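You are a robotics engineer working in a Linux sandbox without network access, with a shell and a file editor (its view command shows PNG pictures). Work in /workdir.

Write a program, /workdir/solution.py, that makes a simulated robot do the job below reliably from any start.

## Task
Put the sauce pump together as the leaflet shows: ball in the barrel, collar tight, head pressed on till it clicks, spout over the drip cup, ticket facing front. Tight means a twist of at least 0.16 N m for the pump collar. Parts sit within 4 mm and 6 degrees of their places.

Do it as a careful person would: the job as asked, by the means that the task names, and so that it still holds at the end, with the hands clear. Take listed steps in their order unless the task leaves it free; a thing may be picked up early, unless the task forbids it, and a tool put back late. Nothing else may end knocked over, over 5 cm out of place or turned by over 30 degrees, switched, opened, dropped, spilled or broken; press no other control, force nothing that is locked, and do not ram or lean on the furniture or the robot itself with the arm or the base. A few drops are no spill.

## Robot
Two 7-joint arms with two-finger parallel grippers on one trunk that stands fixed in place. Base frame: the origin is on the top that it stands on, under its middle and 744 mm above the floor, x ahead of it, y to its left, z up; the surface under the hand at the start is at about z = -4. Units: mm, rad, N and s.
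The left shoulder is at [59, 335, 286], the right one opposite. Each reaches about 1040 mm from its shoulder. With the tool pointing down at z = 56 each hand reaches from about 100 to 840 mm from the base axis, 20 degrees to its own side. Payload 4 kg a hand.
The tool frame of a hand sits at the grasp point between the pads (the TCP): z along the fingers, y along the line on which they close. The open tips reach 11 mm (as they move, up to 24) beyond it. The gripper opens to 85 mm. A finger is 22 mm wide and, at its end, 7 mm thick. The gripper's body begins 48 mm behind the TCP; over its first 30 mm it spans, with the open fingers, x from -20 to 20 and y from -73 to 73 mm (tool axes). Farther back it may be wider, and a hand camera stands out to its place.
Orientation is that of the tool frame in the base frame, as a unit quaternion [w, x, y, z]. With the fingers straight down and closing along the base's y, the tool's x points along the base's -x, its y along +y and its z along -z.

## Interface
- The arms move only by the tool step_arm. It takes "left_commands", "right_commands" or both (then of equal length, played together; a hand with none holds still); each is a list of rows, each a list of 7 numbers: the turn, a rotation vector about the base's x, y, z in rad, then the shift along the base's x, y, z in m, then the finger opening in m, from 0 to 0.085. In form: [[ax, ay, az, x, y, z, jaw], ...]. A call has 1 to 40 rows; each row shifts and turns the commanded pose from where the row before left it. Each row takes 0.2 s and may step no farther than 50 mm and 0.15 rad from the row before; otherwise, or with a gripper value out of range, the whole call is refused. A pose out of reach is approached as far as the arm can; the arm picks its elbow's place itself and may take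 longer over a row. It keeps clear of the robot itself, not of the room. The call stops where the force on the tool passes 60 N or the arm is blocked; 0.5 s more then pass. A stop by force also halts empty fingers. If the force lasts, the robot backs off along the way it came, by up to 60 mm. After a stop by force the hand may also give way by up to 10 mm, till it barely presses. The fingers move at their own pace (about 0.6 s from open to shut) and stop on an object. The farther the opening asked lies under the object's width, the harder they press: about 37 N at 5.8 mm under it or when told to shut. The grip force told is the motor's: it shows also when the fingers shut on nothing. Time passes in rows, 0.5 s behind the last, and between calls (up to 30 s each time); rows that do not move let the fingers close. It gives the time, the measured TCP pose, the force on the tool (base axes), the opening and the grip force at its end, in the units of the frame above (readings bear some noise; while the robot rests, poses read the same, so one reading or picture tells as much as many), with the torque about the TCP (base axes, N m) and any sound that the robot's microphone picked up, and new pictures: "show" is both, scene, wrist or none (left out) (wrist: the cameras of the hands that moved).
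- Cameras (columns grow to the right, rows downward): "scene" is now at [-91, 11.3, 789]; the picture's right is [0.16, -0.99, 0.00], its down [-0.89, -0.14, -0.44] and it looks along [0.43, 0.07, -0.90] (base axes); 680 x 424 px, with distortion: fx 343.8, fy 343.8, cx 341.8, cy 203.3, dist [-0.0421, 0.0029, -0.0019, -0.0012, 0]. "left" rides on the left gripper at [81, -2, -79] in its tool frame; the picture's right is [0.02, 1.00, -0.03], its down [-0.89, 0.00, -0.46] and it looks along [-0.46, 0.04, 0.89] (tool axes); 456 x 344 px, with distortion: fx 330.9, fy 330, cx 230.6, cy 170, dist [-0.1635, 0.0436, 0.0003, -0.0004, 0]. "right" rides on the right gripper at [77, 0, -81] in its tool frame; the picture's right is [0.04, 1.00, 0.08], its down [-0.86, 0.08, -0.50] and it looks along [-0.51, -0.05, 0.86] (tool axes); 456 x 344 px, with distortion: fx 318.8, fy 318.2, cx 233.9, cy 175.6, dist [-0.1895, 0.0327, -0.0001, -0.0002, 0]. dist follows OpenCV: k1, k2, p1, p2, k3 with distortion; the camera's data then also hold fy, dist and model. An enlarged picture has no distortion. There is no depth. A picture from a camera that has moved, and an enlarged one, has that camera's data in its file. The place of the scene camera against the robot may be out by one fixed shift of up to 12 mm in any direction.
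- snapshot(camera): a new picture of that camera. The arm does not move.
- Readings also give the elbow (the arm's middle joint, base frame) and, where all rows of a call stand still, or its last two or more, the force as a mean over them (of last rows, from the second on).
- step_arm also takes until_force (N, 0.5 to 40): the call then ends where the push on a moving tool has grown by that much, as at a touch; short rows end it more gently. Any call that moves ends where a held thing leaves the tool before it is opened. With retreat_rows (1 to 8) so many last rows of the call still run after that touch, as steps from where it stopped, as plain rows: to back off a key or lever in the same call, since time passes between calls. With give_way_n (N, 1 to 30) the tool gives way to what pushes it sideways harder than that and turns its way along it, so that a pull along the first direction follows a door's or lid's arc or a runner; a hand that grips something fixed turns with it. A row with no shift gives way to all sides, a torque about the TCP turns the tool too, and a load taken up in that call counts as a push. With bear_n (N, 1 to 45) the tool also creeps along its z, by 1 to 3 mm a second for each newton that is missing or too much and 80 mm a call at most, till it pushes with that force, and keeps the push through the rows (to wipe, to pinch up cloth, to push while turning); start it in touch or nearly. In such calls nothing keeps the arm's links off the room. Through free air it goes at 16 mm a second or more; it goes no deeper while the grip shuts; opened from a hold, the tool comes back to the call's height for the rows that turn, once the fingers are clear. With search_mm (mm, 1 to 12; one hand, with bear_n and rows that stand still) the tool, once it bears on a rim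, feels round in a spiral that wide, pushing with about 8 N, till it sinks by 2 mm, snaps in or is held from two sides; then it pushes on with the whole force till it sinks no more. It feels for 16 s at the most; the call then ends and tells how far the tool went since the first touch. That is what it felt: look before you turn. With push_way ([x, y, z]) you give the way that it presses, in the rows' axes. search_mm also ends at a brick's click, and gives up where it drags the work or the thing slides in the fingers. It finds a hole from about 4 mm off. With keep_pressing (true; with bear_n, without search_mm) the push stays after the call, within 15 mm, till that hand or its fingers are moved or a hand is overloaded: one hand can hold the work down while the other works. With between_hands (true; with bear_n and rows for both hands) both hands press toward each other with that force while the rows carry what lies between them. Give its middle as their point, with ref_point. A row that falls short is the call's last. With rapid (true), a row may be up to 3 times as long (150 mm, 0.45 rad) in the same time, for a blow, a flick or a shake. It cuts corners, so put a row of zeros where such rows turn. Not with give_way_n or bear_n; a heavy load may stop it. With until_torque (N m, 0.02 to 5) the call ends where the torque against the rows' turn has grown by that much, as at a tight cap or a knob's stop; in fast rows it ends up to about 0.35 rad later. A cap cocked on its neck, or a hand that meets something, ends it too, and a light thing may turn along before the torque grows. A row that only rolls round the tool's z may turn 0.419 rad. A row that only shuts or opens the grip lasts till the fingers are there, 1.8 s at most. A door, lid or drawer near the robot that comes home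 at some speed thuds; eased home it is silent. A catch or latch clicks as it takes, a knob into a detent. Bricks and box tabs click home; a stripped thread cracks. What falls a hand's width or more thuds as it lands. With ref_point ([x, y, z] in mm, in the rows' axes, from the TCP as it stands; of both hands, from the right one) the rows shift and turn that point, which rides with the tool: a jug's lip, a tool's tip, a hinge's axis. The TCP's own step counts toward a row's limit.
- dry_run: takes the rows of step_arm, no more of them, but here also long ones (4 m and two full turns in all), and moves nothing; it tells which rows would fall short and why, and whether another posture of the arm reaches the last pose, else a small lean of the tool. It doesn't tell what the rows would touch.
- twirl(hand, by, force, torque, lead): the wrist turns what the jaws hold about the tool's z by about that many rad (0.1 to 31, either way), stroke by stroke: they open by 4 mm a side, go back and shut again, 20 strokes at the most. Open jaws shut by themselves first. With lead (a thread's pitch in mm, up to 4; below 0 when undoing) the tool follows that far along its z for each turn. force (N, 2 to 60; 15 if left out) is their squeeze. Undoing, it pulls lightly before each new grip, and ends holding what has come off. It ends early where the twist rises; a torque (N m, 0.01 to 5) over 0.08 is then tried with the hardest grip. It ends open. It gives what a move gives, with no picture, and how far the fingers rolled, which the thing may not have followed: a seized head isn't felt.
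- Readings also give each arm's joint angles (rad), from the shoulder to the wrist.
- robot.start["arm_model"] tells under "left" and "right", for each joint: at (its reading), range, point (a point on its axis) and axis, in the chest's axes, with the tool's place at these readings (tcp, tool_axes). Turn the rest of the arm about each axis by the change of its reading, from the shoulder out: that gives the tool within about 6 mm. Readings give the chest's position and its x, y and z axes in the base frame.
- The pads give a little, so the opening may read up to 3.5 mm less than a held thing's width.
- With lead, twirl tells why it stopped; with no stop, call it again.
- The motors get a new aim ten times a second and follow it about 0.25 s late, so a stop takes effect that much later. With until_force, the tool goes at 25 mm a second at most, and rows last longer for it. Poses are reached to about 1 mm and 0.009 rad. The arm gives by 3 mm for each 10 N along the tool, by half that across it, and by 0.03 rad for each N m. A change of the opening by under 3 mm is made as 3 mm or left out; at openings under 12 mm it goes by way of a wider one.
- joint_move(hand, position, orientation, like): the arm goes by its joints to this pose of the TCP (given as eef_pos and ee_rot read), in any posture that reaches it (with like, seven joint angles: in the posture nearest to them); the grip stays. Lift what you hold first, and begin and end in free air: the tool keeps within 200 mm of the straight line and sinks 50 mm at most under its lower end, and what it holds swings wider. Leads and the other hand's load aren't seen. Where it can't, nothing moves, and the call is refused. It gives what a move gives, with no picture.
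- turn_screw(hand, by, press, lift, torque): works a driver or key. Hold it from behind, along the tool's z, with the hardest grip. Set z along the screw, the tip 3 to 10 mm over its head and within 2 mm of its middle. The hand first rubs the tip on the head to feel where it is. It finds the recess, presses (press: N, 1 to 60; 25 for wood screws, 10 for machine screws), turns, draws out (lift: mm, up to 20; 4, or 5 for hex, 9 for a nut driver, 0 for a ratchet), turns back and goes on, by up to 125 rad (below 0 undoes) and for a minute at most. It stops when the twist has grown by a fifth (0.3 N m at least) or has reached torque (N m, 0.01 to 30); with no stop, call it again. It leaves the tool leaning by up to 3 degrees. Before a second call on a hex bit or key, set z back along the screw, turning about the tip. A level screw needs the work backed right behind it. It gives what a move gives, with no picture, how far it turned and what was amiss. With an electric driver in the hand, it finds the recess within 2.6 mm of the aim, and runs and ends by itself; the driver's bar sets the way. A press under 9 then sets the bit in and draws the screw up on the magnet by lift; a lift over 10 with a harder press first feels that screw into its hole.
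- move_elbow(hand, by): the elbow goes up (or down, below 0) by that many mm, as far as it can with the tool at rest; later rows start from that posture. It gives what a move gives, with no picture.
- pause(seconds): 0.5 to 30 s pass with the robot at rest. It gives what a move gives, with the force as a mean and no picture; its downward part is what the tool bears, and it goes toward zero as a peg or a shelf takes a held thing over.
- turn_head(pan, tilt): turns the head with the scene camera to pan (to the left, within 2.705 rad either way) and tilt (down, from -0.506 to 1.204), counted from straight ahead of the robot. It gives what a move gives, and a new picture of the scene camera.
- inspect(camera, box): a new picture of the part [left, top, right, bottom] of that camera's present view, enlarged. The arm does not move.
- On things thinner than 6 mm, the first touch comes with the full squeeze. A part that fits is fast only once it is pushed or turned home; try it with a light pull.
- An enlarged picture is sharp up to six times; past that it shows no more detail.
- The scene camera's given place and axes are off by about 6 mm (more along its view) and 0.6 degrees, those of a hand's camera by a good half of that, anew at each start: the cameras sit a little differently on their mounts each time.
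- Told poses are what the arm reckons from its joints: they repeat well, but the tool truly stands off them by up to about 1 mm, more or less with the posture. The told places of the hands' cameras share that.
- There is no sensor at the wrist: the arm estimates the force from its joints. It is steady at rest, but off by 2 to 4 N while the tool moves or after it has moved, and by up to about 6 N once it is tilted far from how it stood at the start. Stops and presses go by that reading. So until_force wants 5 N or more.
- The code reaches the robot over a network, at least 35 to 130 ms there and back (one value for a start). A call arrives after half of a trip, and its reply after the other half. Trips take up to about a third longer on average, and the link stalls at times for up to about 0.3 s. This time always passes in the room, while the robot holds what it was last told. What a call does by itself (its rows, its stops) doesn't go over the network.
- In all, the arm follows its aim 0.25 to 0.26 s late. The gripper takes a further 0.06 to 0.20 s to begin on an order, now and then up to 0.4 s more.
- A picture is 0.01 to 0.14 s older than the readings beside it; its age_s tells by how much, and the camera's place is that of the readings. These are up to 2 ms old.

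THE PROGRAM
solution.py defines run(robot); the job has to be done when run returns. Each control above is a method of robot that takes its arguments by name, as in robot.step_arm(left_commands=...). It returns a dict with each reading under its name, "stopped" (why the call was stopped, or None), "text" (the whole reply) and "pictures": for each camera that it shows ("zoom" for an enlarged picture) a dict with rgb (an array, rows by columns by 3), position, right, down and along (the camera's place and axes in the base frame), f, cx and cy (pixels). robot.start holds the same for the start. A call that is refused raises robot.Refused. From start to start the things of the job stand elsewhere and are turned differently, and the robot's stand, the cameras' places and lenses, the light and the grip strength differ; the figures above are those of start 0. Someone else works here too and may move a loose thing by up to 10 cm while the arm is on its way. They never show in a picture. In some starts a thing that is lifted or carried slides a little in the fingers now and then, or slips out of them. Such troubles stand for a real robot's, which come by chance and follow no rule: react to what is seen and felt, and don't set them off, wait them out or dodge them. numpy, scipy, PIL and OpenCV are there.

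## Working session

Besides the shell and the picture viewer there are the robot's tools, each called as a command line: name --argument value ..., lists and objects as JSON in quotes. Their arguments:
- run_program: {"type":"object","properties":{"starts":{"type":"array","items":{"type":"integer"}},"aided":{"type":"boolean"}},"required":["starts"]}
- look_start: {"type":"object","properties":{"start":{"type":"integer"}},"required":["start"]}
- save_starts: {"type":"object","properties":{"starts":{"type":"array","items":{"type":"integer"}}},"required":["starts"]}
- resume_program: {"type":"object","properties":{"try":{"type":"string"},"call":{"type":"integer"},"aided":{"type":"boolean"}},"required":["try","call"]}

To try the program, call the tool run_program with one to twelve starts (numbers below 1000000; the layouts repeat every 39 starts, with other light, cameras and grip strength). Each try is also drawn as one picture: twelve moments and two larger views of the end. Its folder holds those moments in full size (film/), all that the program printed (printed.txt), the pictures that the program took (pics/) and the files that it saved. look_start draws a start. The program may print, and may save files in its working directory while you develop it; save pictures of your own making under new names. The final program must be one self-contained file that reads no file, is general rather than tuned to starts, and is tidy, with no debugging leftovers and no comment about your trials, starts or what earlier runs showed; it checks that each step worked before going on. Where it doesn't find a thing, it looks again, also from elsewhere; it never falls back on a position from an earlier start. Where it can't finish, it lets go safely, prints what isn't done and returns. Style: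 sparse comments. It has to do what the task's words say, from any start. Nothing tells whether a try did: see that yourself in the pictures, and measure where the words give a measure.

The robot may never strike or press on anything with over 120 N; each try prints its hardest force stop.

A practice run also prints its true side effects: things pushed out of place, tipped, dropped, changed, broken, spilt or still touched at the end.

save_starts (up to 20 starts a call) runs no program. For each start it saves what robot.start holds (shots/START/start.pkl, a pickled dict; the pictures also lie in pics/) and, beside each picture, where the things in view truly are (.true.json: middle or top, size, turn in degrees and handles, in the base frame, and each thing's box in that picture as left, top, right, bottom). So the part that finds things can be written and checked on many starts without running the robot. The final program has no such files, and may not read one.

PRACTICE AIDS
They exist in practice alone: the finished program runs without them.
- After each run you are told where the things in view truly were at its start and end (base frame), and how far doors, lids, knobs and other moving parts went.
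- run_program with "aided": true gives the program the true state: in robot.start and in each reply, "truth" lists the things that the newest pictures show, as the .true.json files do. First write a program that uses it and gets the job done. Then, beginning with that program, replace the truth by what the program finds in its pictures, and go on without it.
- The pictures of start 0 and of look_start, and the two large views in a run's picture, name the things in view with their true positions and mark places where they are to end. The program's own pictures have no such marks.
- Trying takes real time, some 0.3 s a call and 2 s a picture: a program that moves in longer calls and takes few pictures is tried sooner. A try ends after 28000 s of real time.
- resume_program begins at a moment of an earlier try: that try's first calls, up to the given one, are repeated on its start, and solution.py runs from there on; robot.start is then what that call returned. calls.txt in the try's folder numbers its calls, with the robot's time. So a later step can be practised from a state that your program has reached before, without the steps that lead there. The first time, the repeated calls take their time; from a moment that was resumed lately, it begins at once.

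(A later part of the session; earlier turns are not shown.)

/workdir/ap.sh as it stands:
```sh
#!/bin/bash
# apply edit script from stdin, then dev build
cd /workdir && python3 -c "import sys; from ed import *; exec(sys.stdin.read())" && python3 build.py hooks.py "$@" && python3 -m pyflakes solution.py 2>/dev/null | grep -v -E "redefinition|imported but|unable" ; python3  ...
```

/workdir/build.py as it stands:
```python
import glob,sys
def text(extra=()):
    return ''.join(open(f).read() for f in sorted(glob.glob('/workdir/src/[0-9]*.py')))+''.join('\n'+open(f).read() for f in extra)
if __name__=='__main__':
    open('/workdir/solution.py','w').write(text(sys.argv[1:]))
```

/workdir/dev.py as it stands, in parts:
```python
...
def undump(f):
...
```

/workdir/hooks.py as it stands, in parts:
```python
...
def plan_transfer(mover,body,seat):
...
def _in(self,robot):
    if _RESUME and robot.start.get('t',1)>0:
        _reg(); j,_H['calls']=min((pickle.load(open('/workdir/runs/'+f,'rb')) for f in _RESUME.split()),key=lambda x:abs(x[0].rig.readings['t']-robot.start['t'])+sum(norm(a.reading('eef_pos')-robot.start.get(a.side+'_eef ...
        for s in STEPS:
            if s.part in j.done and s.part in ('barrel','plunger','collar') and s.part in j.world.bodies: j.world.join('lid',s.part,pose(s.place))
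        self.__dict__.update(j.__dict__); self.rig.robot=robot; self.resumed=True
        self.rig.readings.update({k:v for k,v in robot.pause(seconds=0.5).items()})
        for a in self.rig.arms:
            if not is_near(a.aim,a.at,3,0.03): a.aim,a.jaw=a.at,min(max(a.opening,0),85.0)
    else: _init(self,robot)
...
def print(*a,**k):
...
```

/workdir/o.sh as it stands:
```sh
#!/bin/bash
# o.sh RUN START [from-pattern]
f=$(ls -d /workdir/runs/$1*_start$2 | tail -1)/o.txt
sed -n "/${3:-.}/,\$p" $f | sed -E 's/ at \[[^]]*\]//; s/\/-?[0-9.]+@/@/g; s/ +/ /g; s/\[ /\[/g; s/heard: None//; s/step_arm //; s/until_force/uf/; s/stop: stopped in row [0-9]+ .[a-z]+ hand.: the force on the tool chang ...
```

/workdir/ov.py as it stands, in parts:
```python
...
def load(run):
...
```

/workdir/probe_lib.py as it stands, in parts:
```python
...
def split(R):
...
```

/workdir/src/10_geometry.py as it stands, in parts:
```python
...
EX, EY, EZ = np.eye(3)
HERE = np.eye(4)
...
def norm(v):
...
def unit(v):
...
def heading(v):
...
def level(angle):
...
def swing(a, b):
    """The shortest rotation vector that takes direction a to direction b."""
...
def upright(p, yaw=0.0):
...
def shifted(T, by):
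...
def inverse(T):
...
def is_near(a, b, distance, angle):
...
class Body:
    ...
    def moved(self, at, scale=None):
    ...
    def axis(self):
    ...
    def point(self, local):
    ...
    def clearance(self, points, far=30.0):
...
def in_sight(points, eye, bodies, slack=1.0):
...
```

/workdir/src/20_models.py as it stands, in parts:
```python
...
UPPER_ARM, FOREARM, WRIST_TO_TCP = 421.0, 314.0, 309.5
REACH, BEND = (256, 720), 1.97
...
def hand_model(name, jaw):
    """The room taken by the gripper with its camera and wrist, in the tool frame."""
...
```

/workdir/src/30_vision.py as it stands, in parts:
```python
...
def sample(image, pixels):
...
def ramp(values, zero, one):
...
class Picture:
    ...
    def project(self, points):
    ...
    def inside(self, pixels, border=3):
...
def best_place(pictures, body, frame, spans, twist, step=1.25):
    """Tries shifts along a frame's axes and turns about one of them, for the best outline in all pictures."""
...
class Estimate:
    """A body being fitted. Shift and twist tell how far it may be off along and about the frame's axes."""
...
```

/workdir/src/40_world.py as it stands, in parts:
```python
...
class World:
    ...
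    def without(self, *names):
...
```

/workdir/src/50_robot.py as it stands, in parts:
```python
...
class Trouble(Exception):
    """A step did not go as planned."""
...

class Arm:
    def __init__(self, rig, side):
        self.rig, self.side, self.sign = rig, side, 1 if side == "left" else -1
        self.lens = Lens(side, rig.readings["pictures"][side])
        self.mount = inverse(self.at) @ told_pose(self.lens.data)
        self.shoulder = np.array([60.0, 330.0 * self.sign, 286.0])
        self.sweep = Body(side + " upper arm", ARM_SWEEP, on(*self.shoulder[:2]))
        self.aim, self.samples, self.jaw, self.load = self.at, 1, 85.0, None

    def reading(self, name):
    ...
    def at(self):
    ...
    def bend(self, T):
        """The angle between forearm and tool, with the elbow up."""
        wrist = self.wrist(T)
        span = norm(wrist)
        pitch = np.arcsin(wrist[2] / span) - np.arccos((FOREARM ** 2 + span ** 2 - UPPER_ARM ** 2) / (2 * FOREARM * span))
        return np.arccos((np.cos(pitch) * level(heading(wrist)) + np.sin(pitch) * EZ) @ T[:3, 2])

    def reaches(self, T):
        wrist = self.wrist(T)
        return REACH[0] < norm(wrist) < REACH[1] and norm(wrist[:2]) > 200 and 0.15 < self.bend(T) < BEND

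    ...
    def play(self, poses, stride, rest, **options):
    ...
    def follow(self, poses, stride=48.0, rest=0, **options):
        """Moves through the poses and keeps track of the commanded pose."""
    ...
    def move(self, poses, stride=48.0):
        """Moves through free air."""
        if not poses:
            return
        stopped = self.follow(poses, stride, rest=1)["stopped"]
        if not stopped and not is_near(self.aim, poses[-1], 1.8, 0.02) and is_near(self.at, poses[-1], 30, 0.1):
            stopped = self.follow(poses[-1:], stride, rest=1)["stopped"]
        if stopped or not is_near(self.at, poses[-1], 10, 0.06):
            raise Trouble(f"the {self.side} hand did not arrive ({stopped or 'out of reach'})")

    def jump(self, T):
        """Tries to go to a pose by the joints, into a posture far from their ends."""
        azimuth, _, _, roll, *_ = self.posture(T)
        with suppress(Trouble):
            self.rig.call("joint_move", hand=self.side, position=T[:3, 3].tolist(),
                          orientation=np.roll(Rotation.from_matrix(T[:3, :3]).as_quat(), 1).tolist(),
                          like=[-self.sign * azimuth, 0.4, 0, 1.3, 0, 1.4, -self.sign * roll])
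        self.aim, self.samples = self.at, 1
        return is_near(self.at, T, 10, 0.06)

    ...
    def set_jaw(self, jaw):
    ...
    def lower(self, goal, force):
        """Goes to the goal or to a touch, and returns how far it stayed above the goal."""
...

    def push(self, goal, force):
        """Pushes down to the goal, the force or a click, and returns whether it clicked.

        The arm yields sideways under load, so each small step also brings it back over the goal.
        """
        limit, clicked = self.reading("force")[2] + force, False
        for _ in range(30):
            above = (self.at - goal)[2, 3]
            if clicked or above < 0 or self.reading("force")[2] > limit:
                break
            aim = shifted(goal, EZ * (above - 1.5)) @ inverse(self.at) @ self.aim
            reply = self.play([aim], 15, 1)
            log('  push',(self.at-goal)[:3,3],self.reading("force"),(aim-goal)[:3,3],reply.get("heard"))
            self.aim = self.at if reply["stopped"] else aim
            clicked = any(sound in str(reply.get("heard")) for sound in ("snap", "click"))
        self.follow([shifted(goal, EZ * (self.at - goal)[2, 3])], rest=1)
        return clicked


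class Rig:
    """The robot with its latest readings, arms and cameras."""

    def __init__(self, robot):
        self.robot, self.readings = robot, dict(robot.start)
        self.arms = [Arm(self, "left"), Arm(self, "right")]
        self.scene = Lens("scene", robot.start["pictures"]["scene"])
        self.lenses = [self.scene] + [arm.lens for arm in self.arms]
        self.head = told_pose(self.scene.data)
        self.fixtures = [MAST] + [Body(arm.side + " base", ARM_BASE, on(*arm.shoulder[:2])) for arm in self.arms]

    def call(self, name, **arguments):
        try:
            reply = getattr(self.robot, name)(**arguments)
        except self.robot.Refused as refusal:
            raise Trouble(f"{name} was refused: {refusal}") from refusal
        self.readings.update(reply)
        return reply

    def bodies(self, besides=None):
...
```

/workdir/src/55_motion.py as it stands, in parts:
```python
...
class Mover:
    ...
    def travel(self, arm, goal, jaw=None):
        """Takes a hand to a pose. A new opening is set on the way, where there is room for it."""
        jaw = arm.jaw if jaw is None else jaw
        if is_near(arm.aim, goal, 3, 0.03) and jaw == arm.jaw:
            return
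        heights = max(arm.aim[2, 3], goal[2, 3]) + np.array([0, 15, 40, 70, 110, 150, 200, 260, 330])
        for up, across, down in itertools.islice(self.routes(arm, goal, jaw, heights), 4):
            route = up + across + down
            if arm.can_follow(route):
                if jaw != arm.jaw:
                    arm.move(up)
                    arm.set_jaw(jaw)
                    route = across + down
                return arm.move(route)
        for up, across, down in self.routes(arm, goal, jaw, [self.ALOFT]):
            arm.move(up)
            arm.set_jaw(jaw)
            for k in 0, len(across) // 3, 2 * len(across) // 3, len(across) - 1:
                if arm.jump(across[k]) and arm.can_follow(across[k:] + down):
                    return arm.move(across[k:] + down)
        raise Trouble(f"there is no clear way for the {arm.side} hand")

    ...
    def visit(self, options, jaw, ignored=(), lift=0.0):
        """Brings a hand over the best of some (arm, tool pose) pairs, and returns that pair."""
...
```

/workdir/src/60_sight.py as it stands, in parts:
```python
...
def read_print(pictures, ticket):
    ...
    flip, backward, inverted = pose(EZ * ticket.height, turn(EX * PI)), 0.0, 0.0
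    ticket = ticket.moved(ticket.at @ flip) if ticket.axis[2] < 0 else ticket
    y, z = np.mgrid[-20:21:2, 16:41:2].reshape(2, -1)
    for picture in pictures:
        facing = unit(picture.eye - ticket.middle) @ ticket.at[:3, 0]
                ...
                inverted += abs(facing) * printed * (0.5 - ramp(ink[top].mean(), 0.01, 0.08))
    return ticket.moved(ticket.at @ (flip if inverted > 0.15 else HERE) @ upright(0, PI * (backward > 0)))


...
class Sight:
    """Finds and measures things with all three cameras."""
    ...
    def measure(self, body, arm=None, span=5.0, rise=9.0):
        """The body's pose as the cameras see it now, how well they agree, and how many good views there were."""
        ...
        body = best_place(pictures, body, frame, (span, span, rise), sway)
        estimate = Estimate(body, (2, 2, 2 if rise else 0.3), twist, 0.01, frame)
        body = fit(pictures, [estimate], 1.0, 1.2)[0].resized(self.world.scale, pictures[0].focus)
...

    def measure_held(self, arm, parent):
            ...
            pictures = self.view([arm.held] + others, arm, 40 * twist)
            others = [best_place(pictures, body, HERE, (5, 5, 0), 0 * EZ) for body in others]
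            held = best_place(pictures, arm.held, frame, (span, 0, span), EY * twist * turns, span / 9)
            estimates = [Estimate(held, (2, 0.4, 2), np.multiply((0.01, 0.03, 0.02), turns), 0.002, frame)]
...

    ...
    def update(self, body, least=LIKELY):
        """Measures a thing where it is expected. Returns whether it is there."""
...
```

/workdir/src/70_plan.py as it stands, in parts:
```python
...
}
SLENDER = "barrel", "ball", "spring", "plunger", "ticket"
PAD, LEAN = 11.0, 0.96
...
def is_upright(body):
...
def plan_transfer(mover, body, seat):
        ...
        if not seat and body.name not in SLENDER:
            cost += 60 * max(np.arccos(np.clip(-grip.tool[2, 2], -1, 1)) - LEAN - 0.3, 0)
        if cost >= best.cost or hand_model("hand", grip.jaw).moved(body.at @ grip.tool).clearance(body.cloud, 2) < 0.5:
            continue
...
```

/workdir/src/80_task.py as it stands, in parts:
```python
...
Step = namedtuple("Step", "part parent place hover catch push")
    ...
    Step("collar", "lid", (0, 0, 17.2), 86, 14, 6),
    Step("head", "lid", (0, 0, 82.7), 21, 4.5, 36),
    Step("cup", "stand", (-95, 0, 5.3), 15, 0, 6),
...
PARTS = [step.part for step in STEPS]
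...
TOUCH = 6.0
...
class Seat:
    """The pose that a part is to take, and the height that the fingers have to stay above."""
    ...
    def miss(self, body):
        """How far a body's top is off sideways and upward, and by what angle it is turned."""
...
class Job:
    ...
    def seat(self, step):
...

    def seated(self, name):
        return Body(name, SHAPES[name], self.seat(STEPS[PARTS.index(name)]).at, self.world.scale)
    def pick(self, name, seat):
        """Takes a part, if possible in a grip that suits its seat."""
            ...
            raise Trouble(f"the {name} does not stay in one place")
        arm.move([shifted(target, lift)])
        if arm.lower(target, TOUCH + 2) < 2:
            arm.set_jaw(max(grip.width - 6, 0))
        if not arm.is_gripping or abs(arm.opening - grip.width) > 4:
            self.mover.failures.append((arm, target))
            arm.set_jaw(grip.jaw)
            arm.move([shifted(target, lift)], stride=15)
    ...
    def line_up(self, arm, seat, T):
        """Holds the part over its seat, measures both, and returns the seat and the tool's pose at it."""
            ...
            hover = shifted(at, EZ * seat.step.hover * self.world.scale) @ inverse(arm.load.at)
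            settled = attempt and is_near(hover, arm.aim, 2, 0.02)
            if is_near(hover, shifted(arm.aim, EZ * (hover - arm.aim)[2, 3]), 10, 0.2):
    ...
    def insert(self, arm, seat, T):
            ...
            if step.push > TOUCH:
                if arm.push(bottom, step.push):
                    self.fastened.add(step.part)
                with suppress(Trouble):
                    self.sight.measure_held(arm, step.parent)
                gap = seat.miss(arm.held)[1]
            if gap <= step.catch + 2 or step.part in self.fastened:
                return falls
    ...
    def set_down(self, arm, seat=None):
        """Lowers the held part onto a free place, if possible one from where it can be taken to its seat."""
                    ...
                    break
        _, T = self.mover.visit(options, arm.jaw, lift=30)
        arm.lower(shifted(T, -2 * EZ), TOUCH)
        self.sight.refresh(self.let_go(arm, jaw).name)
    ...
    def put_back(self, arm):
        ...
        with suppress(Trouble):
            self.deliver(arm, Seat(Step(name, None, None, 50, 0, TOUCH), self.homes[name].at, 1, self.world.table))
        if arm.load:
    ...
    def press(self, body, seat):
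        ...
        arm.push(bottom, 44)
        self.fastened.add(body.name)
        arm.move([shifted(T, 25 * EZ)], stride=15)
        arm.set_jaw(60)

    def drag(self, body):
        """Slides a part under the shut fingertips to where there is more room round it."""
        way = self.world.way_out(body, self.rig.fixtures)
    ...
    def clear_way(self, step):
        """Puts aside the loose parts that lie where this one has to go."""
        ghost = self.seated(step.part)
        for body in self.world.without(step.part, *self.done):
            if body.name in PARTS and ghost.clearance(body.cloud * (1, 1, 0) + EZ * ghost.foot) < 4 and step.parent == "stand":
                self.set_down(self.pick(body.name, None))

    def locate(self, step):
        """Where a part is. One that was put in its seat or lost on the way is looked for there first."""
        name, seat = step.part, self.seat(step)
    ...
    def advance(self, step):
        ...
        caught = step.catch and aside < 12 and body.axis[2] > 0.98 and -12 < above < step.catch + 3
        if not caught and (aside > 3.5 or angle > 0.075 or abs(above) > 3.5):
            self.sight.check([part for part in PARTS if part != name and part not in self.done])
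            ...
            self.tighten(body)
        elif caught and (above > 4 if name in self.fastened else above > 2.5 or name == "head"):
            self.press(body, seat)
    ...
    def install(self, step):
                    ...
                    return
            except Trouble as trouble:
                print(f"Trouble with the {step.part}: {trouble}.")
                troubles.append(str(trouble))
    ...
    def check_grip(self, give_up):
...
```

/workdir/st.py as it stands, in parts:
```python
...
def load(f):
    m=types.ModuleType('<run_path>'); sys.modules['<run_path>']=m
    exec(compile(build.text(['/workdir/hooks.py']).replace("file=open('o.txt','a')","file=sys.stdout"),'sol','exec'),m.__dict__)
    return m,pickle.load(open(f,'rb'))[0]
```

```bash
cd /workdir && ./ap.sh <<'EOF'
# robot
sub('50','''class Arm:''','''class Unsafe(Exception):
    """The hands keep meeting things where the way seems clear."""


class Arm:''')
cut('50','        span = norm(wrist)\n','    def reaches','''        span = np.clip(norm(wrist), *REACH)
        pitch = np.arcsin(unit(wrist)[2]) - np.arccos((FOREARM ** 2 + span ** 2 - UPPER_ARM ** 2) / (2 * FOREARM * span))
        return norm(swing(np.cos(pitch) * level(heading(wrist)) + np.sin(pitch) * EZ, T[:3, 2]))

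''')
sub('50','''        if stopped or not is_near(self.at, poses[-1], 10, 0.06):
            raise Trouble(f"the {self.side} hand did not arrive ({stopped or 'out of reach'})")
''','''        if stopped and "left the tool" in stopped:
            raise Trouble("it slipped out of the fingers")
        self.rig.bumps += bool(stopped)
        if stopped and self.rig.bumps > 2:
            raise Unsafe("the hands keep meeting things on their way")
        if stopped or not is_near(self.at, poses[-1], 10, 0.06):
            raise Trouble(f"the {self.side} hand {'met something' if stopped else 'fell short'}")
''')
cut('50','    def push(self, goal, force):','class Rig:','''    def push(self, goal, force):
        """Pushes down to the goal, the force or a click.

        The arm yields sideways under load, so each small step also brings it back over the goal.
        """
        limit, self.rig.clicked = self.reading("force")[2] + force, False
        for _ in range(30):
            above = (self.at - goal)[2, 3]
            if self.rig.clicked or above < 0 or self.reading("force")[2] > limit:
                break
            aim = shifted(goal, EZ * (above - 1.5)) @ inverse(self.at) @ self.aim
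            stopped = self.play([aim], 15, 1)["stopped"]
            log('  push',(self.at-goal)[:3,3],self.reading("force"))
            self.aim = self.at if stopped else aim
        self.follow([shifted(goal, EZ * (self.at - goal)[2, 3])], rest=1)


''')
sub('50','''        self.robot, self.readings = robot, dict(robot.start)
''','''        self.robot, self.readings = robot, dict(robot.start)
        self.bumps, self.clicked = 0, False
''')
sub('50','''        self.readings.update(reply)
''','''        self.readings.update(reply)
        self.clicked |= any(sound in str(reply.get("heard")) for sound in ("snap", "click"))
''')
sub('55','jaw = arm.jaw if jaw is None else jaw','jaw = arm.jaw if jaw is None or arm.load else jaw')
# sight
cut('60','    ticket = ticket.moved(ticket.at @ flip) if','    return ticket.moved','''    ticket = ticket.moved(ticket.at @ flip) if ticket.axis[2] < -0.5 else ticket
    y, z = np.mgrid[-20:21, 16:41].reshape(2, -1)
    for picture in pictures:
        facing = unit(picture.eye - ticket.middle) @ ticket.at[:3, 0]
        face = ticket.point(np.c_[np.full(len(y), 2 * np.sign(facing)), y, z])
        pixels = picture.project(face)
        seen = picture.inside(pixels) & in_sight(face, picture.eye, picture.others(ticket))
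        if abs(facing) > 0.15 and seen.mean() > 0.3:
            light, top = sample(picture.image, pixels)[:, 1] * seen, seen & (z > 33)
            ink = light < 0.8 * cv2.morphologyEx(light.reshape(41, -1), cv2.MORPH_CLOSE, np.ones((13, 1))).ravel()
            printed = ramp(ink[seen].mean(), 0.03, 0.12)
            backward += facing * seen.mean() * (printed - 0.5)
            if top.sum() > 170:
                inverted += abs(facing) * printed * (0.5 - ramp(ink[top].mean(), 0.01, 0.08))
''')
sub('60','''        estimate = Estimate(body, (2, 2, 2 if rise''','''        if body.name == "head" and is_upright(body):
            body = best_place(pictures, body, upright(body.origin, body.yaw), (span, 0, rise), 0.22 * EY)
        estimate = Estimate(body, (2, 2, 2 if rise''')
sub('60','''            others = [best_place(pictures, body, HERE, (5, 5, 0), 0 * EZ) for body in others]
''','''            if parent == "lid":
                others = [best_place(pictures, others[0], HERE, (5, 5, 0), 0 * EZ)]
''')
# plan
sub('70','SLENDER = "barrel", "ball", "spring", "plunger", "ticket"','SLENDER = "barrel", "ball", "spring", "plunger"')
sub('70','''            cost += 60 * max(np.arccos(np.clip(-grip.tool[2, 2], -1, 1)) - LEAN - 0.3, 0)
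''','''            cost += 60 * max(norm(swing(-EZ, grip.tool[:3, 2])) - LEAN - (-0.15 if body.name == "ticket" else 0.3), 0)
''')
# task
sub('80','Step("head", "lid", (0, 0, 82.7), 21, 4.5, 36)','Step("head", "lid", (0, 0, 82.7), 21, 5, 18)')
sub('80','''        arm.move([shifted(target, lift)])
        if arm.lower''','''        arm.move([shifted(target, lift)])
        if hand_model("hand", grip.width).moved(target).foot < seen.foot + 1:
            ground = shifted(target, EZ * (seen.foot - hand_model("hand", grip.jaw).moved(target).foot))
            error = EZ * np.clip(arm.lower(shifted(ground, -6 * EZ), TOUCH) - 6, -3, 3)
            target, seen = shifted(target, error), seen.moved(shifted(seen.at, error))
        if arm.lower''')
sub('80','is_near(hover, arm.aim, 2, 0.02)','is_near(hover, arm.aim, 2, 0.02 * attempt)')
sub('80','''                if arm.push(bottom, step.push):
                    self.fastened.add(step.part)
''','''                arm.push(bottom, step.push + 5 * attempt)
''')
sub('80','''                gap = seat.miss(arm.held)[1]
            if gap <= step.catch + 2 or step.part in self.fastened:''','''                gap = 0 if self.rig.clicked else seat.miss(arm.held)[1]
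            if gap <= step.catch + 2:''')
sub('80','''        _, T = self.mover.visit(options, arm.jaw, lift=30)
''','''        _, T = self.mover.visit(options, jaw, lift=30)
        if load.name == "ticket":
            _, T = self.line_up(arm, self.loose_seat(load.name, T @ load.at), T)
''')
sub('80','''Seat(Step(name, None, None, 50, 0, TOUCH), self.homes[name].at, 1, self.world.table))''','self.loose_seat(name, self.homes[name].at))')
sub('80','''    def seated(self, name):''','''    def loose_seat(self, name, at):
        return Seat(Step(name, None, None, 50, 0, TOUCH), at, 1, self.world.table)

    def seated(self, name):''')
sub('80','''        self.fastened.add(body.name)
        arm.move([shifted(T, 25 * EZ)], stride=15)
        arm.set_jaw(60)
''','''        arm.move([shifted(T, 25 * EZ)], stride=15)
        arm.set_jaw(60)
        if body.name == "head" and not self.rig.clicked:
            raise Trouble("it did not click")
''')
sub('80','''        if not caught and (aside''','''        if caught and self.rig.clicked:
            self.fastened.add(name)
        if not caught and (aside''')
sub('80','''(above > 4 if name in self.fastened else above > 2.5 or name == "head"):''','''(above > 3.5 or name == "head" and name not in self.fastened):''')
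sub('80','''        with suppress(Trouble):
            self.check_grip(give_up=True)
        for arm in self.rig.arms:
            with suppress(Trouble):''','''        with suppress(Trouble, Unsafe):
            self.check_grip(give_up=True)
        for arm in self.rig.arms:
            with suppress(Trouble, Unsafe):''')
sub('80','''    except Trouble as trouble:
        print(f"Stopped''','''    except (Trouble, Unsafe) as trouble:
        print(f"Stopped''')
cut('80','        ghost = self.seated(step.part)\n','    def locate','''        ghost = self.seated(step.part)
        blockers = [body for body in self.world.without(step.part, *self.done) if step.parent == "stand"
                    and body.name in PARTS and ghost.clearance(body.cloud * (1, 1, 0) + EZ * ghost.foot) < 4]
        for body in sorted(blockers, key=lambda body: not plan_transfer(self.mover, body, None)):
            self.set_down(self.pick(body.name, None))

''')
sub('/workdir/hooks.py',"self.rig.robot=robot;","self.rig.robot=robot; self.rig.bumps=0; self.rig.clicked=False;")
EOF
cat > rm.py <<'EOF'
from dev import *
log=print
def remeasure(run,n):
    P,B,R,L=undump(f'runs/{run}/m/{n}.pkl'); w=World(); w.scale=B[0].scale
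    s=Sight(None,w,None); s.view=lambda *a,**k:P
    for p in P: p.offset=np.zeros(3)
    b,score,_=s.measure(B[0]); return B[0],b,score
if __name__=='__main__':
    for a in sys.argv[1:]:
        r,s,ns=a.split(':')
        for n in ns.split(','):
            t=time.time(); o,b,sc=remeasure(f'{r}_start{s}',n); print(a,n,b.name,*(round(np.degrees(np.arccos(x.axis[2])),1) for x in(o,b)),b.origin-o.origin,round(sc,2),round(time.time()-t,1))
EOF
python3 rm.py 037:3:44,47,48,57 037:4:57,58 037:7:55
```

```text
037:3:44,47,48,57 44 head 1.1 1.2 [-1.39 -0.29 -1.72] 0.7 0.5
037:3:44,47,48,57 47 head 9.7 9.7 [-0.04  0.02 -0.05] 0.77 0.7
037:3:44,47,48,57 48 head 4.4 3.5 [ 1.27  0.06 -1.13] 0.79 0.6
037:3:44,47,48,57 57 head 4.2 3.5 [ 2.2  -0.72 -0.4 ] 0.77 0.6
037:4:57,58 57 head 4.3 4.5 [ 0.02 -0.11 -0.04] 0.8 0.7
037:4:57,58 58 head 2.1 1.5 [ 0.72  0.11 -0.41] 0.8 0.7
037:7:55 55 head 1.0 1.2 [ 0.02 -0.04  0.02] 0.8 0.7
```

run_program --starts '[10,12,15,16,17,18,19,4]' --aided true

```text
start 10: the program ran to its end; ended at 391 s after 219 calls; force stops 0; side effects: none; picture: runs/038_start10/film.png
truly, at the start (base frame, mm): square sauce pot middle [433.0, 541.0, 42.0], turned 113.0 degrees; sauce pot lid middle [278.0, 335.0, 6.0], turned 5.0 degrees; pump barrel middle [439.0, -48.0, 61.0], turned -68.0 degrees; valve ball middle [359.0, -85.0, 5.0], turned 8.0 degrees; pump spring middle [152.0, 9.0, 9.0], turned -106.0 degrees; pump plunger middle [319.0, 125.0, 31.0], turned -132.0 degrees; drip cup middle [153.0, -135.0, 5.0], turned -72.0 degrees; pump collar middle [358.0, 178.0, 13.0], turned 61.0 degrees; pump head middle [363.0, -236.0, 6.0], turned -77.0 degrees; tasting cups carton middle [577.0, 628.0, 89.0], turned -71.0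 degrees; draining board middle [391.0, -62.0, 14.0], turned -77.0 degrees; leaflet middle [597.0, 102.0, 126.0], turned -86.0 degrees
truly, at the end (base frame, mm): square sauce pot middle [433.0, 541.0, 42.0], turned 113.0 degrees; sauce pot lid middle [278.0, 335.0, 6.0], turned 5.0 degrees; pump barrel middle [439.0, -48.0, 61.0], turned -68.0 degrees; valve ball middle [359.0, -85.0, 5.0], turned 8.0 degrees; pump spring middle [152.0, 9.0, 9.0], turned -106.0 degrees; pump plunger middle [415.0, 321.0, 25.0], turned -132.0 degrees; drip cup middle [153.0, -135.0, 5.0], turned -72.0 degrees; oyster sauce ticket middle [145.0, 477.0, 20.0], turned 74.0 degrees; pump collar middle [350.0, 160.0, 13.0], turned 62.0 degrees; pump head middle [363.0, -236.0, 6.0], turned -77.0 degrees; ticket rest middle [145.0, 477.0, 0.0], turned -106.0 degrees; tasting cups carton middle [577.0, 628.0, 89.0], turned -71.0 degrees
Trouble with the pot: there was no way to grip the collar.
Trouble with the pot: there was no way to grip the collar.
Trouble with the pot: there was no way to grip the collar.
Trouble with the pot: there was no way to grip the collar.
Stopped because the pot could not be put in its place. Not done: pot, lid, barrel, ball, spring, plunger, collar, head, cup, ticket.

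start 12: the program ran to its end; ended at 579 s after 503 calls; force stops 0; side effects: none; picture: runs/038_start12/film.png
truly, at the start (base frame, mm): square sauce pot middle [507.0, 253.0, 47.0], turned 27.0 degrees; sauce pot lid middle [231.0, 349.0, 10.0], turned -34.0 degrees; pump barrel middle [435.0, -119.0, 67.0], turned 161.0 degrees; valve ball middle [356.0, -189.0, 8.0], turned 92.0 degrees; pump spring middle [359.0, 4.0, 19.0], turned 124.0 degrees; pump plunger middle [56.0, -148.0, 30.0], turned -164.0 degrees; drip cup middle [271.0, -198.0, 9.0], turned -98.0 degrees; oyster sauce ticket middle [381.0, 429.0, 24.0], turned 66.0 degrees; pump collar middle [144.0, -70.0, 11.0], turned -92.0 degrees; pump head middle [297.0, -280.0, 9.0], turned -80.0 degrees; draining board middle [412.0, -145.0, 18.0], turned -86.0 degrees; leaflet middle [635.0, -54.0, 126.0], turned -92.0 degrees; tasting cups carton middle [621.0, -409.0, 101.0], turned -92.0 degrees; ticket rest middle [381.0, 429.0, 4.0], turned -114.0 degrees; tasting cups carton middle [653.0, 519.0, 101.0], turned -101.0 degrees
truly, at the end (base frame, mm): square sauce pot middle [379.0, 97.0, 53.0], turned -6.0 degrees; sauce pot lid middle [379.0, 97.0, 113.0], turned -6.0 degrees; pump barrel middle [379.0, 98.0, 78.0], turned 154.0 degrees; pump spring middle [380.0, 99.0, 106.0], turned 124.0 degrees; pump plunger middle [379.0, 97.0, 158.0], turned -164.0 degrees; drip cup middle [283.0, 104.0, 15.0], turned 124.0 degrees; oyster sauce ticket middle [323.0, -1.0, 26.0], turned -94.0 degrees; pump collar middle [379.0, 97.0, 132.0], turned -168.0 degrees; pump head middle [337.0, 100.0, 196.0], turned -94.0 degrees; ticket rest middle [381.0, 429.0, 4.0],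 turned -114.0 degrees

start 15: the program ran to its end; ended at 579 s after 491 calls; force stops 0; side effects: none; picture: runs/038_start15/film.png
truly, at the start (base frame, mm): square sauce pot middle [413.0, 356.0, 39.0], turned 166.0 degrees; sauce pot lid middle [352.0, 169.0, 4.0], turned 92.0 degrees; pump barrel middle [375.0, -229.0, 58.0], turned 44.0 degrees; valve ball middle [300.0, -269.0, 3.0], turned 173.0 degrees; pump spring middle [361.0, -158.0, 7.0], turned -128.0 degrees; pump plunger middle [295.0, -317.0, 23.0], turned -79.0 degrees; drip cup middle [169.0, -283.0, 3.0], turned 95.0 degrees; oyster sauce ticket middle [220.0, 306.0, 17.0], turned 89.0 degrees; pump collar middle [162.0, -102.0, 6.0], turned -56.0 degrees; pump head middle [328.0, -425.0, 4.0], turned -73.0 degrees; leaflet middle [539.0, 56.0, 132.0], turned -90.0 degrees; draining board middle [337.0, -237.0, 12.0], turned -91.0 degrees; tasting cups carton middle [561.0, -451.0, 94.0], turned -61.0 degrees; ticket rest middle [220.0, 306.0, -2.0], turned -91.0 degrees
truly, at the end (base frame, mm): square sauce pot middle [328.0, 15.0, 45.0], turned 87.0 degrees; sauce pot lid middle [328.0, 16.0, 101.0], turned 88.0 degrees; pump barrel middle [328.0, 16.0, 68.0], turned 42.0 degrees; valve ball middle [328.0, 17.0, 70.0], turned 173.0 degrees; pump spring middle [327.0, 15.0, 95.0], turned -125.0 degrees; pump plunger middle [328.0, 16.0, 144.0], turned -80.0 degrees; drip cup middle [238.0, 16.0, 8.0], turned -147.0 degrees; oyster sauce ticket middle [280.0, -79.0, 19.0], turned -91.0 degrees; pump collar middle [328.0, 16.0, 119.0], turned 136.0 degrees; pump head middle [288.0, 16.0, 181.0], turned -91.0 degrees; child shirts carton middle [502.0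, 826.0, 84.0], turned -92.0 degrees; tasting cups carton middle [561.0, -451.0, 94.0], turned -61.0 degrees

start 16: the program ran to its end; ended at 643 s after 526 calls; force stops 0; side effects: none; picture: runs/038_start16/film.png
truly, at the start (base frame, mm): square sauce pot middle [305.0, 122.0, 42.0], turned -56.0 degrees; sauce pot lid middle [-11.0, 137.0, 6.0], turned 69.0 degrees; pump barrel middle [376.0, -289.0, 62.0], turned -131.0 degrees; pump spring middle [92.0, -159.0, 9.0], turned 142.0 degrees; pump plunger middle [286.0, -133.0, 31.0], turned 57.0 degrees; drip cup middle [156.0, -274.0, 5.0], turned -99.0 degrees; oyster sauce ticket middle [243.0, 287.0, 20.0], turned 48.0 degrees; pump collar middle [154.0, -375.0, 7.0], turned -6.0 degrees; pump head middle [251.0, -462.0, 5.0], turned -79.0 degrees; tasting cups carton middle [499.0, -541.0, 92.0], turned -119.0 degrees; draining board middle [326.0, -342.0, 14.0], turned -82.0 degrees; leaflet middle [559.0, -14.0, 119.0], turned -99.0 degrees
truly, at the end (base frame, mm): square sauce pot middle [303.0, -57.0, 48.0], turned -96.0 degrees; sauce pot lid middle [303.0, -57.0, 106.0], turned 83.0 degrees; pump barrel middle [302.0, -57.0, 72.0], turned -137.0 degrees; pump plunger middle [302.0, -58.0, 150.0], turned 51.0 degrees; drip cup middle [209.0, -50.0, 11.0], turned 93.0 degrees; oyster sauce ticket middle [248.0, -152.0, 22.0], turned -94.0 degrees; pump collar middle [303.0, -57.0, 124.0], turned -84.0 degrees; pump head middle [261.0, -54.0, 187.0], turned -94.0 degrees; tasting cups carton middle [499.0, -541.0, 92.0], turned -119.0 degrees; child shirts carton middle [520.0, 742.0, 90.0], turned -95.0 degrees; draining board middle [326.0, -342.0, 14.0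], turned -82.0 degrees

start 17: the program ran to its end; ended at 687 s after 569 calls; force stops 0; side effects: none; picture: runs/038_start17/film.png
truly, at the start (base frame, mm): square sauce pot middle [325.0, 196.0, 43.0], turned 13.0 degrees; sauce pot lid middle [163.0, 176.0, 7.0], turned -9.0 degrees; pump barrel middle [415.0, -187.0, 62.0], turned 73.0 degrees; valve ball middle [355.0, -253.0, 5.0], turned -108.0 degrees; pump spring middle [347.0, 81.0, 10.0], turned -4.0 degrees; pump plunger middle [556.0, -283.0, 26.0], turned 36.0 degrees; drip cup middle [178.0, -195.0, 6.0], turned -78.0 degrees; oyster sauce ticket middle [267.0, 358.0, 20.0], turned 31.0 degrees; pump collar middle [192.0, -109.0, 8.0], turned -61.0 degrees; pump head middle [363.0, -377.0, 6.0], turned -81.0 degrees; leaflet middle [630.0, 3.0, 135.0], turned -91.0 degrees; tasting cups carton middle [606.0, -468.0, 93.0], turned -96.0 degrees; draining board middle [383.0, -244.0, 15.0], turned -85.0 degrees; ticket rest middle [267.0, 358.0, 1.0], turned -149.0 degrees; tasting cups carton middle [630.0, 438.0, 93.0], turned -89.0 degrees
truly, at the end (base frame, mm): square sauce pot middle [356.0, -4.0, 48.0], turned -3.0 degrees; sauce pot lid middle [356.0, -3.0, 106.0], turned -2.0 degrees; pump spring middle [356.0, -4.0, 100.0], turned -5.0 degrees; pump plunger middle [356.0, -3.0, 150.0], turned 37.0 degrees; drip cup middle [264.0, -2.0, 11.0], turned 40.0 degrees; oyster sauce ticket middle [307.0, -101.0, 22.0], turned -92.0 degrees; pump collar middle [356.0, -3.0, 124.0], turned -131.0 degrees; pump head middle [315.0, -2.0, 186.0], turned -92.0 degrees; ticket rest middle [267.0, 358.0, 1.0], turned -149.0 degrees

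start 18: the program ran to its end; ended at 598 s after 543 calls; force stops 0; side effects: none; picture: runs/038_start18/film.png
truly, at the start (base frame, mm): square sauce pot middle [335.0, 325.0, 41.0], turned -37.0 degrees; sauce pot lid middle [389.0, 497.0, 6.0], turned 19.0 degrees; pump barrel middle [414.0, -76.0, 60.0], turned 16.0 degrees; valve ball middle [306.0, -155.0, 4.0], turned -148.0 degrees; pump spring middle [104.0, 149.0, 9.0], turned 132.0 degrees; pump plunger middle [331.0, 20.0, 25.0], turned 75.0 degrees; drip cup middle [105.0, -11.0, 5.0], turned 98.0 degrees; pump collar middle [199.0, -150.0, 7.0], turned -72.0 degrees; pump head middle [375.0, -233.0, 5.0], turned -121.0 degrees; tasting cups carton middle [510.0, 622.0, 100.0], turned -69.0 degrees; draining board middle [360.0, -111.0, 14.0], turned -89.0 degrees; leaflet middle [559.0, 94.0, 134.0], turned -91.0 degrees; tasting cups carton middle [636.0, -294.0, 100.0], turned -87.0 degrees
truly, at the end (base frame, mm): square sauce pot middle [304.0, 168.0, 47.0], turned -87.0 degrees; sauce pot lid middle [305.0, 168.0, 104.0], turned -177.0 degrees; pump plunger middle [305.0, 168.0, 146.0], turned 78.0 degrees; drip cup middle [214.0, 160.0, 10.0], turned -92.0 degrees; oyster sauce ticket middle [267.0, 68.0, 21.0], turned -85.0 degrees; pump collar middle [305.0, 168.0, 121.0], turned -8.0 degrees; pump head middle [265.0, 165.0, 182.0], turned -85.0 degrees; tasting cups carton middle [510.0, 622.0, 100.0], turned -69.0 degrees; ticket rest middle [114.0, 415.0, 0.0], turned -86.0 degrees
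solution.py:2264: RuntimeWarning: invalid value encountered in arccos
  log('plan',body.name,f'{time.time()-t:.1f}r',*((p.arm.side,f'cost {p.cost:.1f} grip {p.grip.cost:.1f} tilt {np.degrees(np.arccos(-p.pick[2,2])):.0f} roll {p.arm.posture(p.pick)[3]:.1f}') if p else ('NONE',)))
Trouble with the ticket: the ticket has turned in the fingers.

start 19: the program ran to its end; ended at 637 s after 504 calls; force stops 0; side effects: none; picture: runs/038_start19/film.png
truly, at the start (base frame, mm): square sauce pot middle [356.0, 499.0, 46.0], turned -153.0 degrees; sauce pot lid middle [205.0, 279.0, 11.0], turned -61.0 degrees; pump barrel middle [426.0, -112.0, 65.0], turned 159.0 degrees; valve ball middle [347.0, -133.0, 9.0], turned 66.0 degrees; pump spring middle [355.0, -18.0, 14.0], turned 153.0 degrees; pump plunger middle [401.0, -21.0, 30.0], turned -53.0 degrees; drip cup middle [243.0, -65.0, 9.0], turned -54.0 degrees; oyster sauce ticket middle [185.0, 445.0, 24.0], turned 91.0 degrees; pump collar middle [144.0, -192.0, 12.0], turned 13.0 degrees; pump head middle [209.0, -293.0, 10.0], turned 111.0 degrees; draining board middle [386.0, -129.0, 18.0], turned -91.0 degrees; tasting cups carton middle [586.0, -330.0, 102.0], turned -89.0 degrees; leaflet middle [524.0, 216.0, 120.0], turned -91.0 degrees
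truly, at the end (base frame, mm): square sauce pot middle [277.0, 132.0, 52.0], turned 2.0 degrees; sauce pot lid middle [277.0, 132.0, 109.0], turned -87.0 degrees; pump barrel middle [277.0, 133.0, 75.0], turned 161.0 degrees; valve ball middle [277.0, 132.0, 77.0], turned 53.0 degrees; pump spring middle [277.0, 132.0, 103.0], turned 151.0 degrees; pump plunger middle [277.0, 132.0, 152.0], turned -52.0 degrees; drip cup middle [186.0, 125.0, 15.0], turned 176.0 degrees; oyster sauce ticket middle [237.0, 32.0, 26.0], turned -86.0 degrees; pump collar middle [277.0, 132.0, 127.0], turned 119.0 degrees; pump head middle [237.0, 129.0, 188.0], turned -85.0 degrees; tasting cups carton middle [494.0, 588.0, 102.0], turned -65.0 degrees; ticket rest middle [185.0, 445.0, 4.0], turned -89.0 degrees

start 4: the program ran to its end; ended at 659 s after 593 calls; force stops 0; side effects: none; picture: runs/038_start4/film.png
truly, at the start (base frame, mm): square sauce pot middle [377.0, 3.0, 45.0], turned 30.0 degrees; sauce pot lid middle [99.0, -113.0, 10.0], turned -93.0 degrees; pump barrel middle [405.0, -392.0, 64.0], turned -157.0 degrees; valve ball middle [344.0, -379.0, 8.0], turned 178.0 degrees; pump spring middle [490.0, -194.0, 13.0], turned 150.0 degrees; pump plunger middle [291.0, -535.0, 29.0], turned -174.0 degrees; drip cup middle [236.0, -466.0, 9.0], turned -99.0 degrees; oyster sauce ticket middle [384.0, 211.0, 23.0], turned 80.0 degrees; pump collar middle [204.0, -321.0, 11.0], turned -103.0 degrees; pump head middle [422.0, -572.0, 9.0], turned -24.0 degrees; leaflet middle [627.0, -127.0, 139.0], turned -88.0 degrees; tasting cups carton middle [693.0, -583.0, 92.0], turned -94.0 degrees; draining board middle [389.0, -387.0,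 18.0], turned -92.0 degrees; ticket rest middle [384.0, 211.0, 4.0], turned -100.0 degrees
truly, at the end (base frame, mm): square sauce pot middle [381.0, -149.0, 50.0], turned 2.0 degrees; sauce pot lid middle [381.0, -149.0, 107.0], turned -89.0 degrees; pump spring middle [381.0, -149.0, 101.0], turned 149.0 degrees; pump plunger middle [380.0, -150.0, 150.0], turned -172.0 degrees; drip cup middle [291.0, -155.0, 14.0], turned 23.0 degrees; oyster sauce ticket middle [343.0, -248.0, 25.0], turned -86.0 degrees; pump collar middle [381.0, -149.0, 125.0], turned -119.0 degrees; pump head middle [341.0, -152.0, 185.0], turned -86.0 degrees; child shirts carton middle [485.0, 673.0, 94.0], turned -87.0 degrees; folded red t-shirt middle [40.0, 794.0, 48.0], turned -86.0 degrees; folded red t-shirt middle [36.0, 795.0, 27.0], turned -85.0 degrees; folded red t-shirt middle [35.0, 790.0, 7.0], turned -87.0 degrees; draining board middle [389.0, -387.0, 18.0], turned -92.0 degrees
```

```bash
cd /workdir && cat > sm.sh <<'EOF'
#!/bin/bash
# one-line summaries of a run: last miss of each part, troubles
for d in /workdir/runs/$1_start*; do echo -n "${d##*start}: "; awk '/ miss /{m[$5]=$6"/"$7"/"$8; n[$5]++} /heard: snap/{s++} /rose to the torque/{t++} /left the tool/&&!/PRINT/{d++} /PRINT/{p++} END{split("pot lid barrel plunger collar head cup ticket",P," "); for(i=1;i<=8;i++) printf "%s%d %s ", substr(P[i],1,3), n[P[i]], m[P[i]]; printf "snap%d tight%d drops%d prints%d\n",s,t,d,p}' $d/o.txt; done
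EOF
chmod +x sm.sh; ./sm.sh 038; sed -i 's/np.arccos(-p.pick\[2,2\])/np.arccos(min(1,-p.pick[2,2]))/' hooks.py; W=150 ./o.sh 038 10 "STEP pot" | sed -n 12,50p; W=150 ./o.sh 038 18 "STEP ticket" | sed -n 4,22p
```

```text
10: pot4 389.4/-5.2/15.7 lid0  bar0  plu0  col0  hea0  cup0  tic0  snap0 tight0 drops0 prints5
12: pot2 0.4/-0.1/0.1 lid2 0.3/0.8/0.4 bar2 0.7/1.1/0.5 plu2 0.5/0.2/0.1 col3 0.3/-0.4/0.2 hea4 0.8/2.5/1.2 cup3 1.7/0.5/0.2 tic3 2.7/-0.8/0.3 snap1 tight1 drops0 prints0
15: pot2 1.1/0.3/0.3 lid2 0.8/0.9/0.3 bar2 1.1/0.1/0.3 plu2 0.6/-0.5/0.1 col3 0.6/-0.1/0.3 hea4 0.6/0.7/0.5 cup3 0.1/-0.1/0.2 tic3 1.5/-1.5/0.8 snap1 tight1 drops0 prints0
16: pot2 0.8/-0.0/0.3 lid2 0.5/0.7/0.3 bar2 0.3/0.3/0.2 plu2 0.3/0.4/0.2 col3 0.2/-0.4/0.2 hea4 0.5/-1.9/0.7 cup3 3.4/-0.8/0.4 tic3 0.5/-1.6/0.6 snap1 tight1 drops0 prints0
17: pot2 0.9/-0.1/0.3 lid2 0.9/-0.5/0.2 bar2 0.8/-0.1/0.7 plu2 0.6/-0.0/0.0 col3 0.7/-0.2/0.5 hea4 0.5/0.0/1.7 cup3 2.3/-0.5/0.2 tic3 1.3/-1.3/0.1 snap1 tight1 drops0 prints0
18: pot2 0.3/-0.1/0.4 lid2 0.2/0.4/0.1 bar2 0.5/-0.2/0.7 plu2 0.7/-0.0/0.2 col4 0.4/0.1/0.6 hea4 0.6/1.0/1.1 cup3 0.5/-0.0/0.4 tic3 1.0/-1.6/0.8 snap1 tight1 drops0 prints1
19: pot2 0.8/-0.2/0.8 lid2 0.4/0.7/0.4 bar2 0.6/-0.4/0.5 plu2 0.3/0.1/0.2 col4 0.3/-0.6/0.1 hea4 0.7/0.2/1.2 cup3 1.1/-0.1/0.3 tic3 1.3/-1.5/0.3 snap1 tight1 drops0 prints0
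4: pot2 0.6/0.3/0.1 lid2 0.4/0.4/0.2 bar2 0.3/0.5/0.8 plu2 0.9/0.0/0.1 col4 0.2/-0.4/0.2 hea4 1.1/0.8/0.8 cup3 1.7/0.3/0.2 tic3 3.3/-1.7/4.1 snap1 tight1 drops0 prints0
[147 210s 502r] left {'uf': 6.0} pos [358.6, 178.0, 52.3] F [-0.1, -0.7, 2.0] open 0.0 TOUCH 
[148 212s 506r] left {'bear_n': 6.0} pos [351.4, 160.6, 52.1] F [-0.9, 3.1, 6.2] open 0.0 stop: 
[155 225s 520r] m22 collar 0.85 s0.85@0.9 tilt 0.8 err [-0. -0.2 0.7]
[155 225s 520r] PRINT Trouble with the pot: there was no way to grip the collar.
[155 225s 520r] miss pot 389.4 -5.2 15.7
[164 225s 576r] plan collar 48.6r NONE
[164 225s 623r] plan collar 47.0r NONE
[165 225s 646r] m23 collar 0.84 s0.84@0.9 tilt 0.7 err [-0. -0.1 0.7]
[169 268s 658r] left {'uf': 6.0} pos [352.9, 165.6, 52.1] F [-1.7, 0.2, 3.2] open 0.0 TOUCH 
[170 268s 660r] left {'bear_n': 6.0} pos [350.4, 160.9, 52.1] F [0.3, 0.9, 3.5] open 0.0 stop: 
[177 280s 672r] m24 collar 0.83 s0.83@0.9 tilt 0.8 err [-0.5 0.1 0.7]
[177 280s 672r] PRINT Trouble with the pot: there was no way to grip the collar.
[177 280s 672r] miss pot 389.4 -5.2 15.7
[186 280s 725r] plan collar 47.4r NONE
[186 280s 773r] plan collar 48.0r NONE
[187 280s 797r] m25 collar 0.83 s0.83@0.9 tilt 0.7 err [-0.3 0.2 0.7]
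[191 324s 810r] left {'uf': 6.0} pos [350.9, 161.7, 52.2] F [-1.7, -1.5, 2.1] open 0.0 TOUCH 
[192 324s 811r] left {'bear_n': 6.0} pos [350.0, 161.0, 52.0] F [-1.3, -0.5, 4.5] open 0.0 stop: 
[198 335s 823r] m26 collar 0.83 s0.83@0.9 tilt 0.8 err [0.2 -0.4 0.7]
[198 335s 823r] PRINT Trouble with the pot: there was no way to grip the collar.
[198 335s 823r] miss pot 389.4 -5.2 15.7
[207 335s 877r] plan collar 47.5r NONE
[207 335s 930r] plan collar 53.6r NONE
[208 335s 953r] m27 collar 0.82 s0.82@0.9 tilt 0.8 err [0.2 -0.3 0.7]
[212 379s 966r] left {'uf': 6.0} pos [350.9, 160.8, 52.1] F [-0.8, -1.8, 3.4] open 0.0 TOUCH 
[213 380s 967r] left {'bear_n': 6.0} pos [351.0, 159.9, 52.3] F [-0.2, -0.4, 3.4] open 0.0 stop: 
[219 391s 979r] m28 collar 0.83 s0.83@0.9 tilt 0.7 err [-0.1 0.1 0.7]
[219 391s 979r] PRINT Trouble with the pot: there was no way to grip the collar.
[219 391s 979r] PRINT Stopped because the pot could not be put in its place. Not done: pot, lid, barrel, ball, spring, plunger, collar, head, cup, tic
[219 391s 979r] END maxrss 348 cpu 499
[498 539s 1032r] plan ticket 0.1r left cost 7.3 grip 5.9 tilt 36 roll 0.2
[508 558s 1050r] m61 ticket 0.65 l0.62@1.0 r0.71@1.0 tilt 0.4 err [-0.4 8.9 -3.2]
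[510 562s 1053r] left {'uf': 8.0} pos [112.9, 431.6, 47.5] F [-0.3, 2.9, -1.1] open 17.6 stop: 
[512 564s 1057r] plan ticket 0.0r left cost 3.1 grip 0.4 tilt nan roll -2.0
[518 574s 1074r] m62 ticket 0.76 s0.71@0.7 l0.75@0.9 r0.81@0.8 tilt 0.4 err [-0.1 -0.4 0. ]
[518 574s 1074r] slide [-9.5 -0.2 2.7] [-106. 0.4 -145.3]
[518 574s 1074r] PRINT Trouble with the ticket: the ticket has turned in the fingers.
[524 580s 1085r] m63 ticket 0.74 s0.89@0.5 l0.72@0.8 r0.00@0.0 tilt 0.7 err [0.1 -0.5 0.2]
[524 580s 1086r] slide [0.2 0.3 -0.3] [-0. -0.6 -0.2]
[526 584s 1091r] left {'uf': 6.0} pos [268.2, 50.8, 49.4] F [-0.6, 2.8, 0.6] open 3.6 TOUCH 
[526 584s 1091r] GAP -0.42730098205685607
[531 586s 1097r] m64 ticket 0.87 s0.81@0.7 l0.94@0.9 r0.82@0.2 tilt 1.4 err [-0.5 0.6 -0.5]
[531 586s 1097r] miss ticket 1.4 -1.2 1.4
[535 597s 1106r] STEP ticket
[537 597s 1107r] m65 ticket 0.83 s0.85@0.8 r0.82@0.7 tilt 0.8 err [-0.4 0.1 -0.8]
[537 597s 1107r] miss ticket 1.0 -1.6 0.8
[537 597s 1107r] STEP cup
[540 597s 1109r] m66 cup 0.66 s0.77@0.9 l0.61@0.9 r0.62@0.8 tilt 0.4 err [-0.6 -0.6 0.9]
[540 597s 1109r] miss cup 0.5 -0.0 0.4
```

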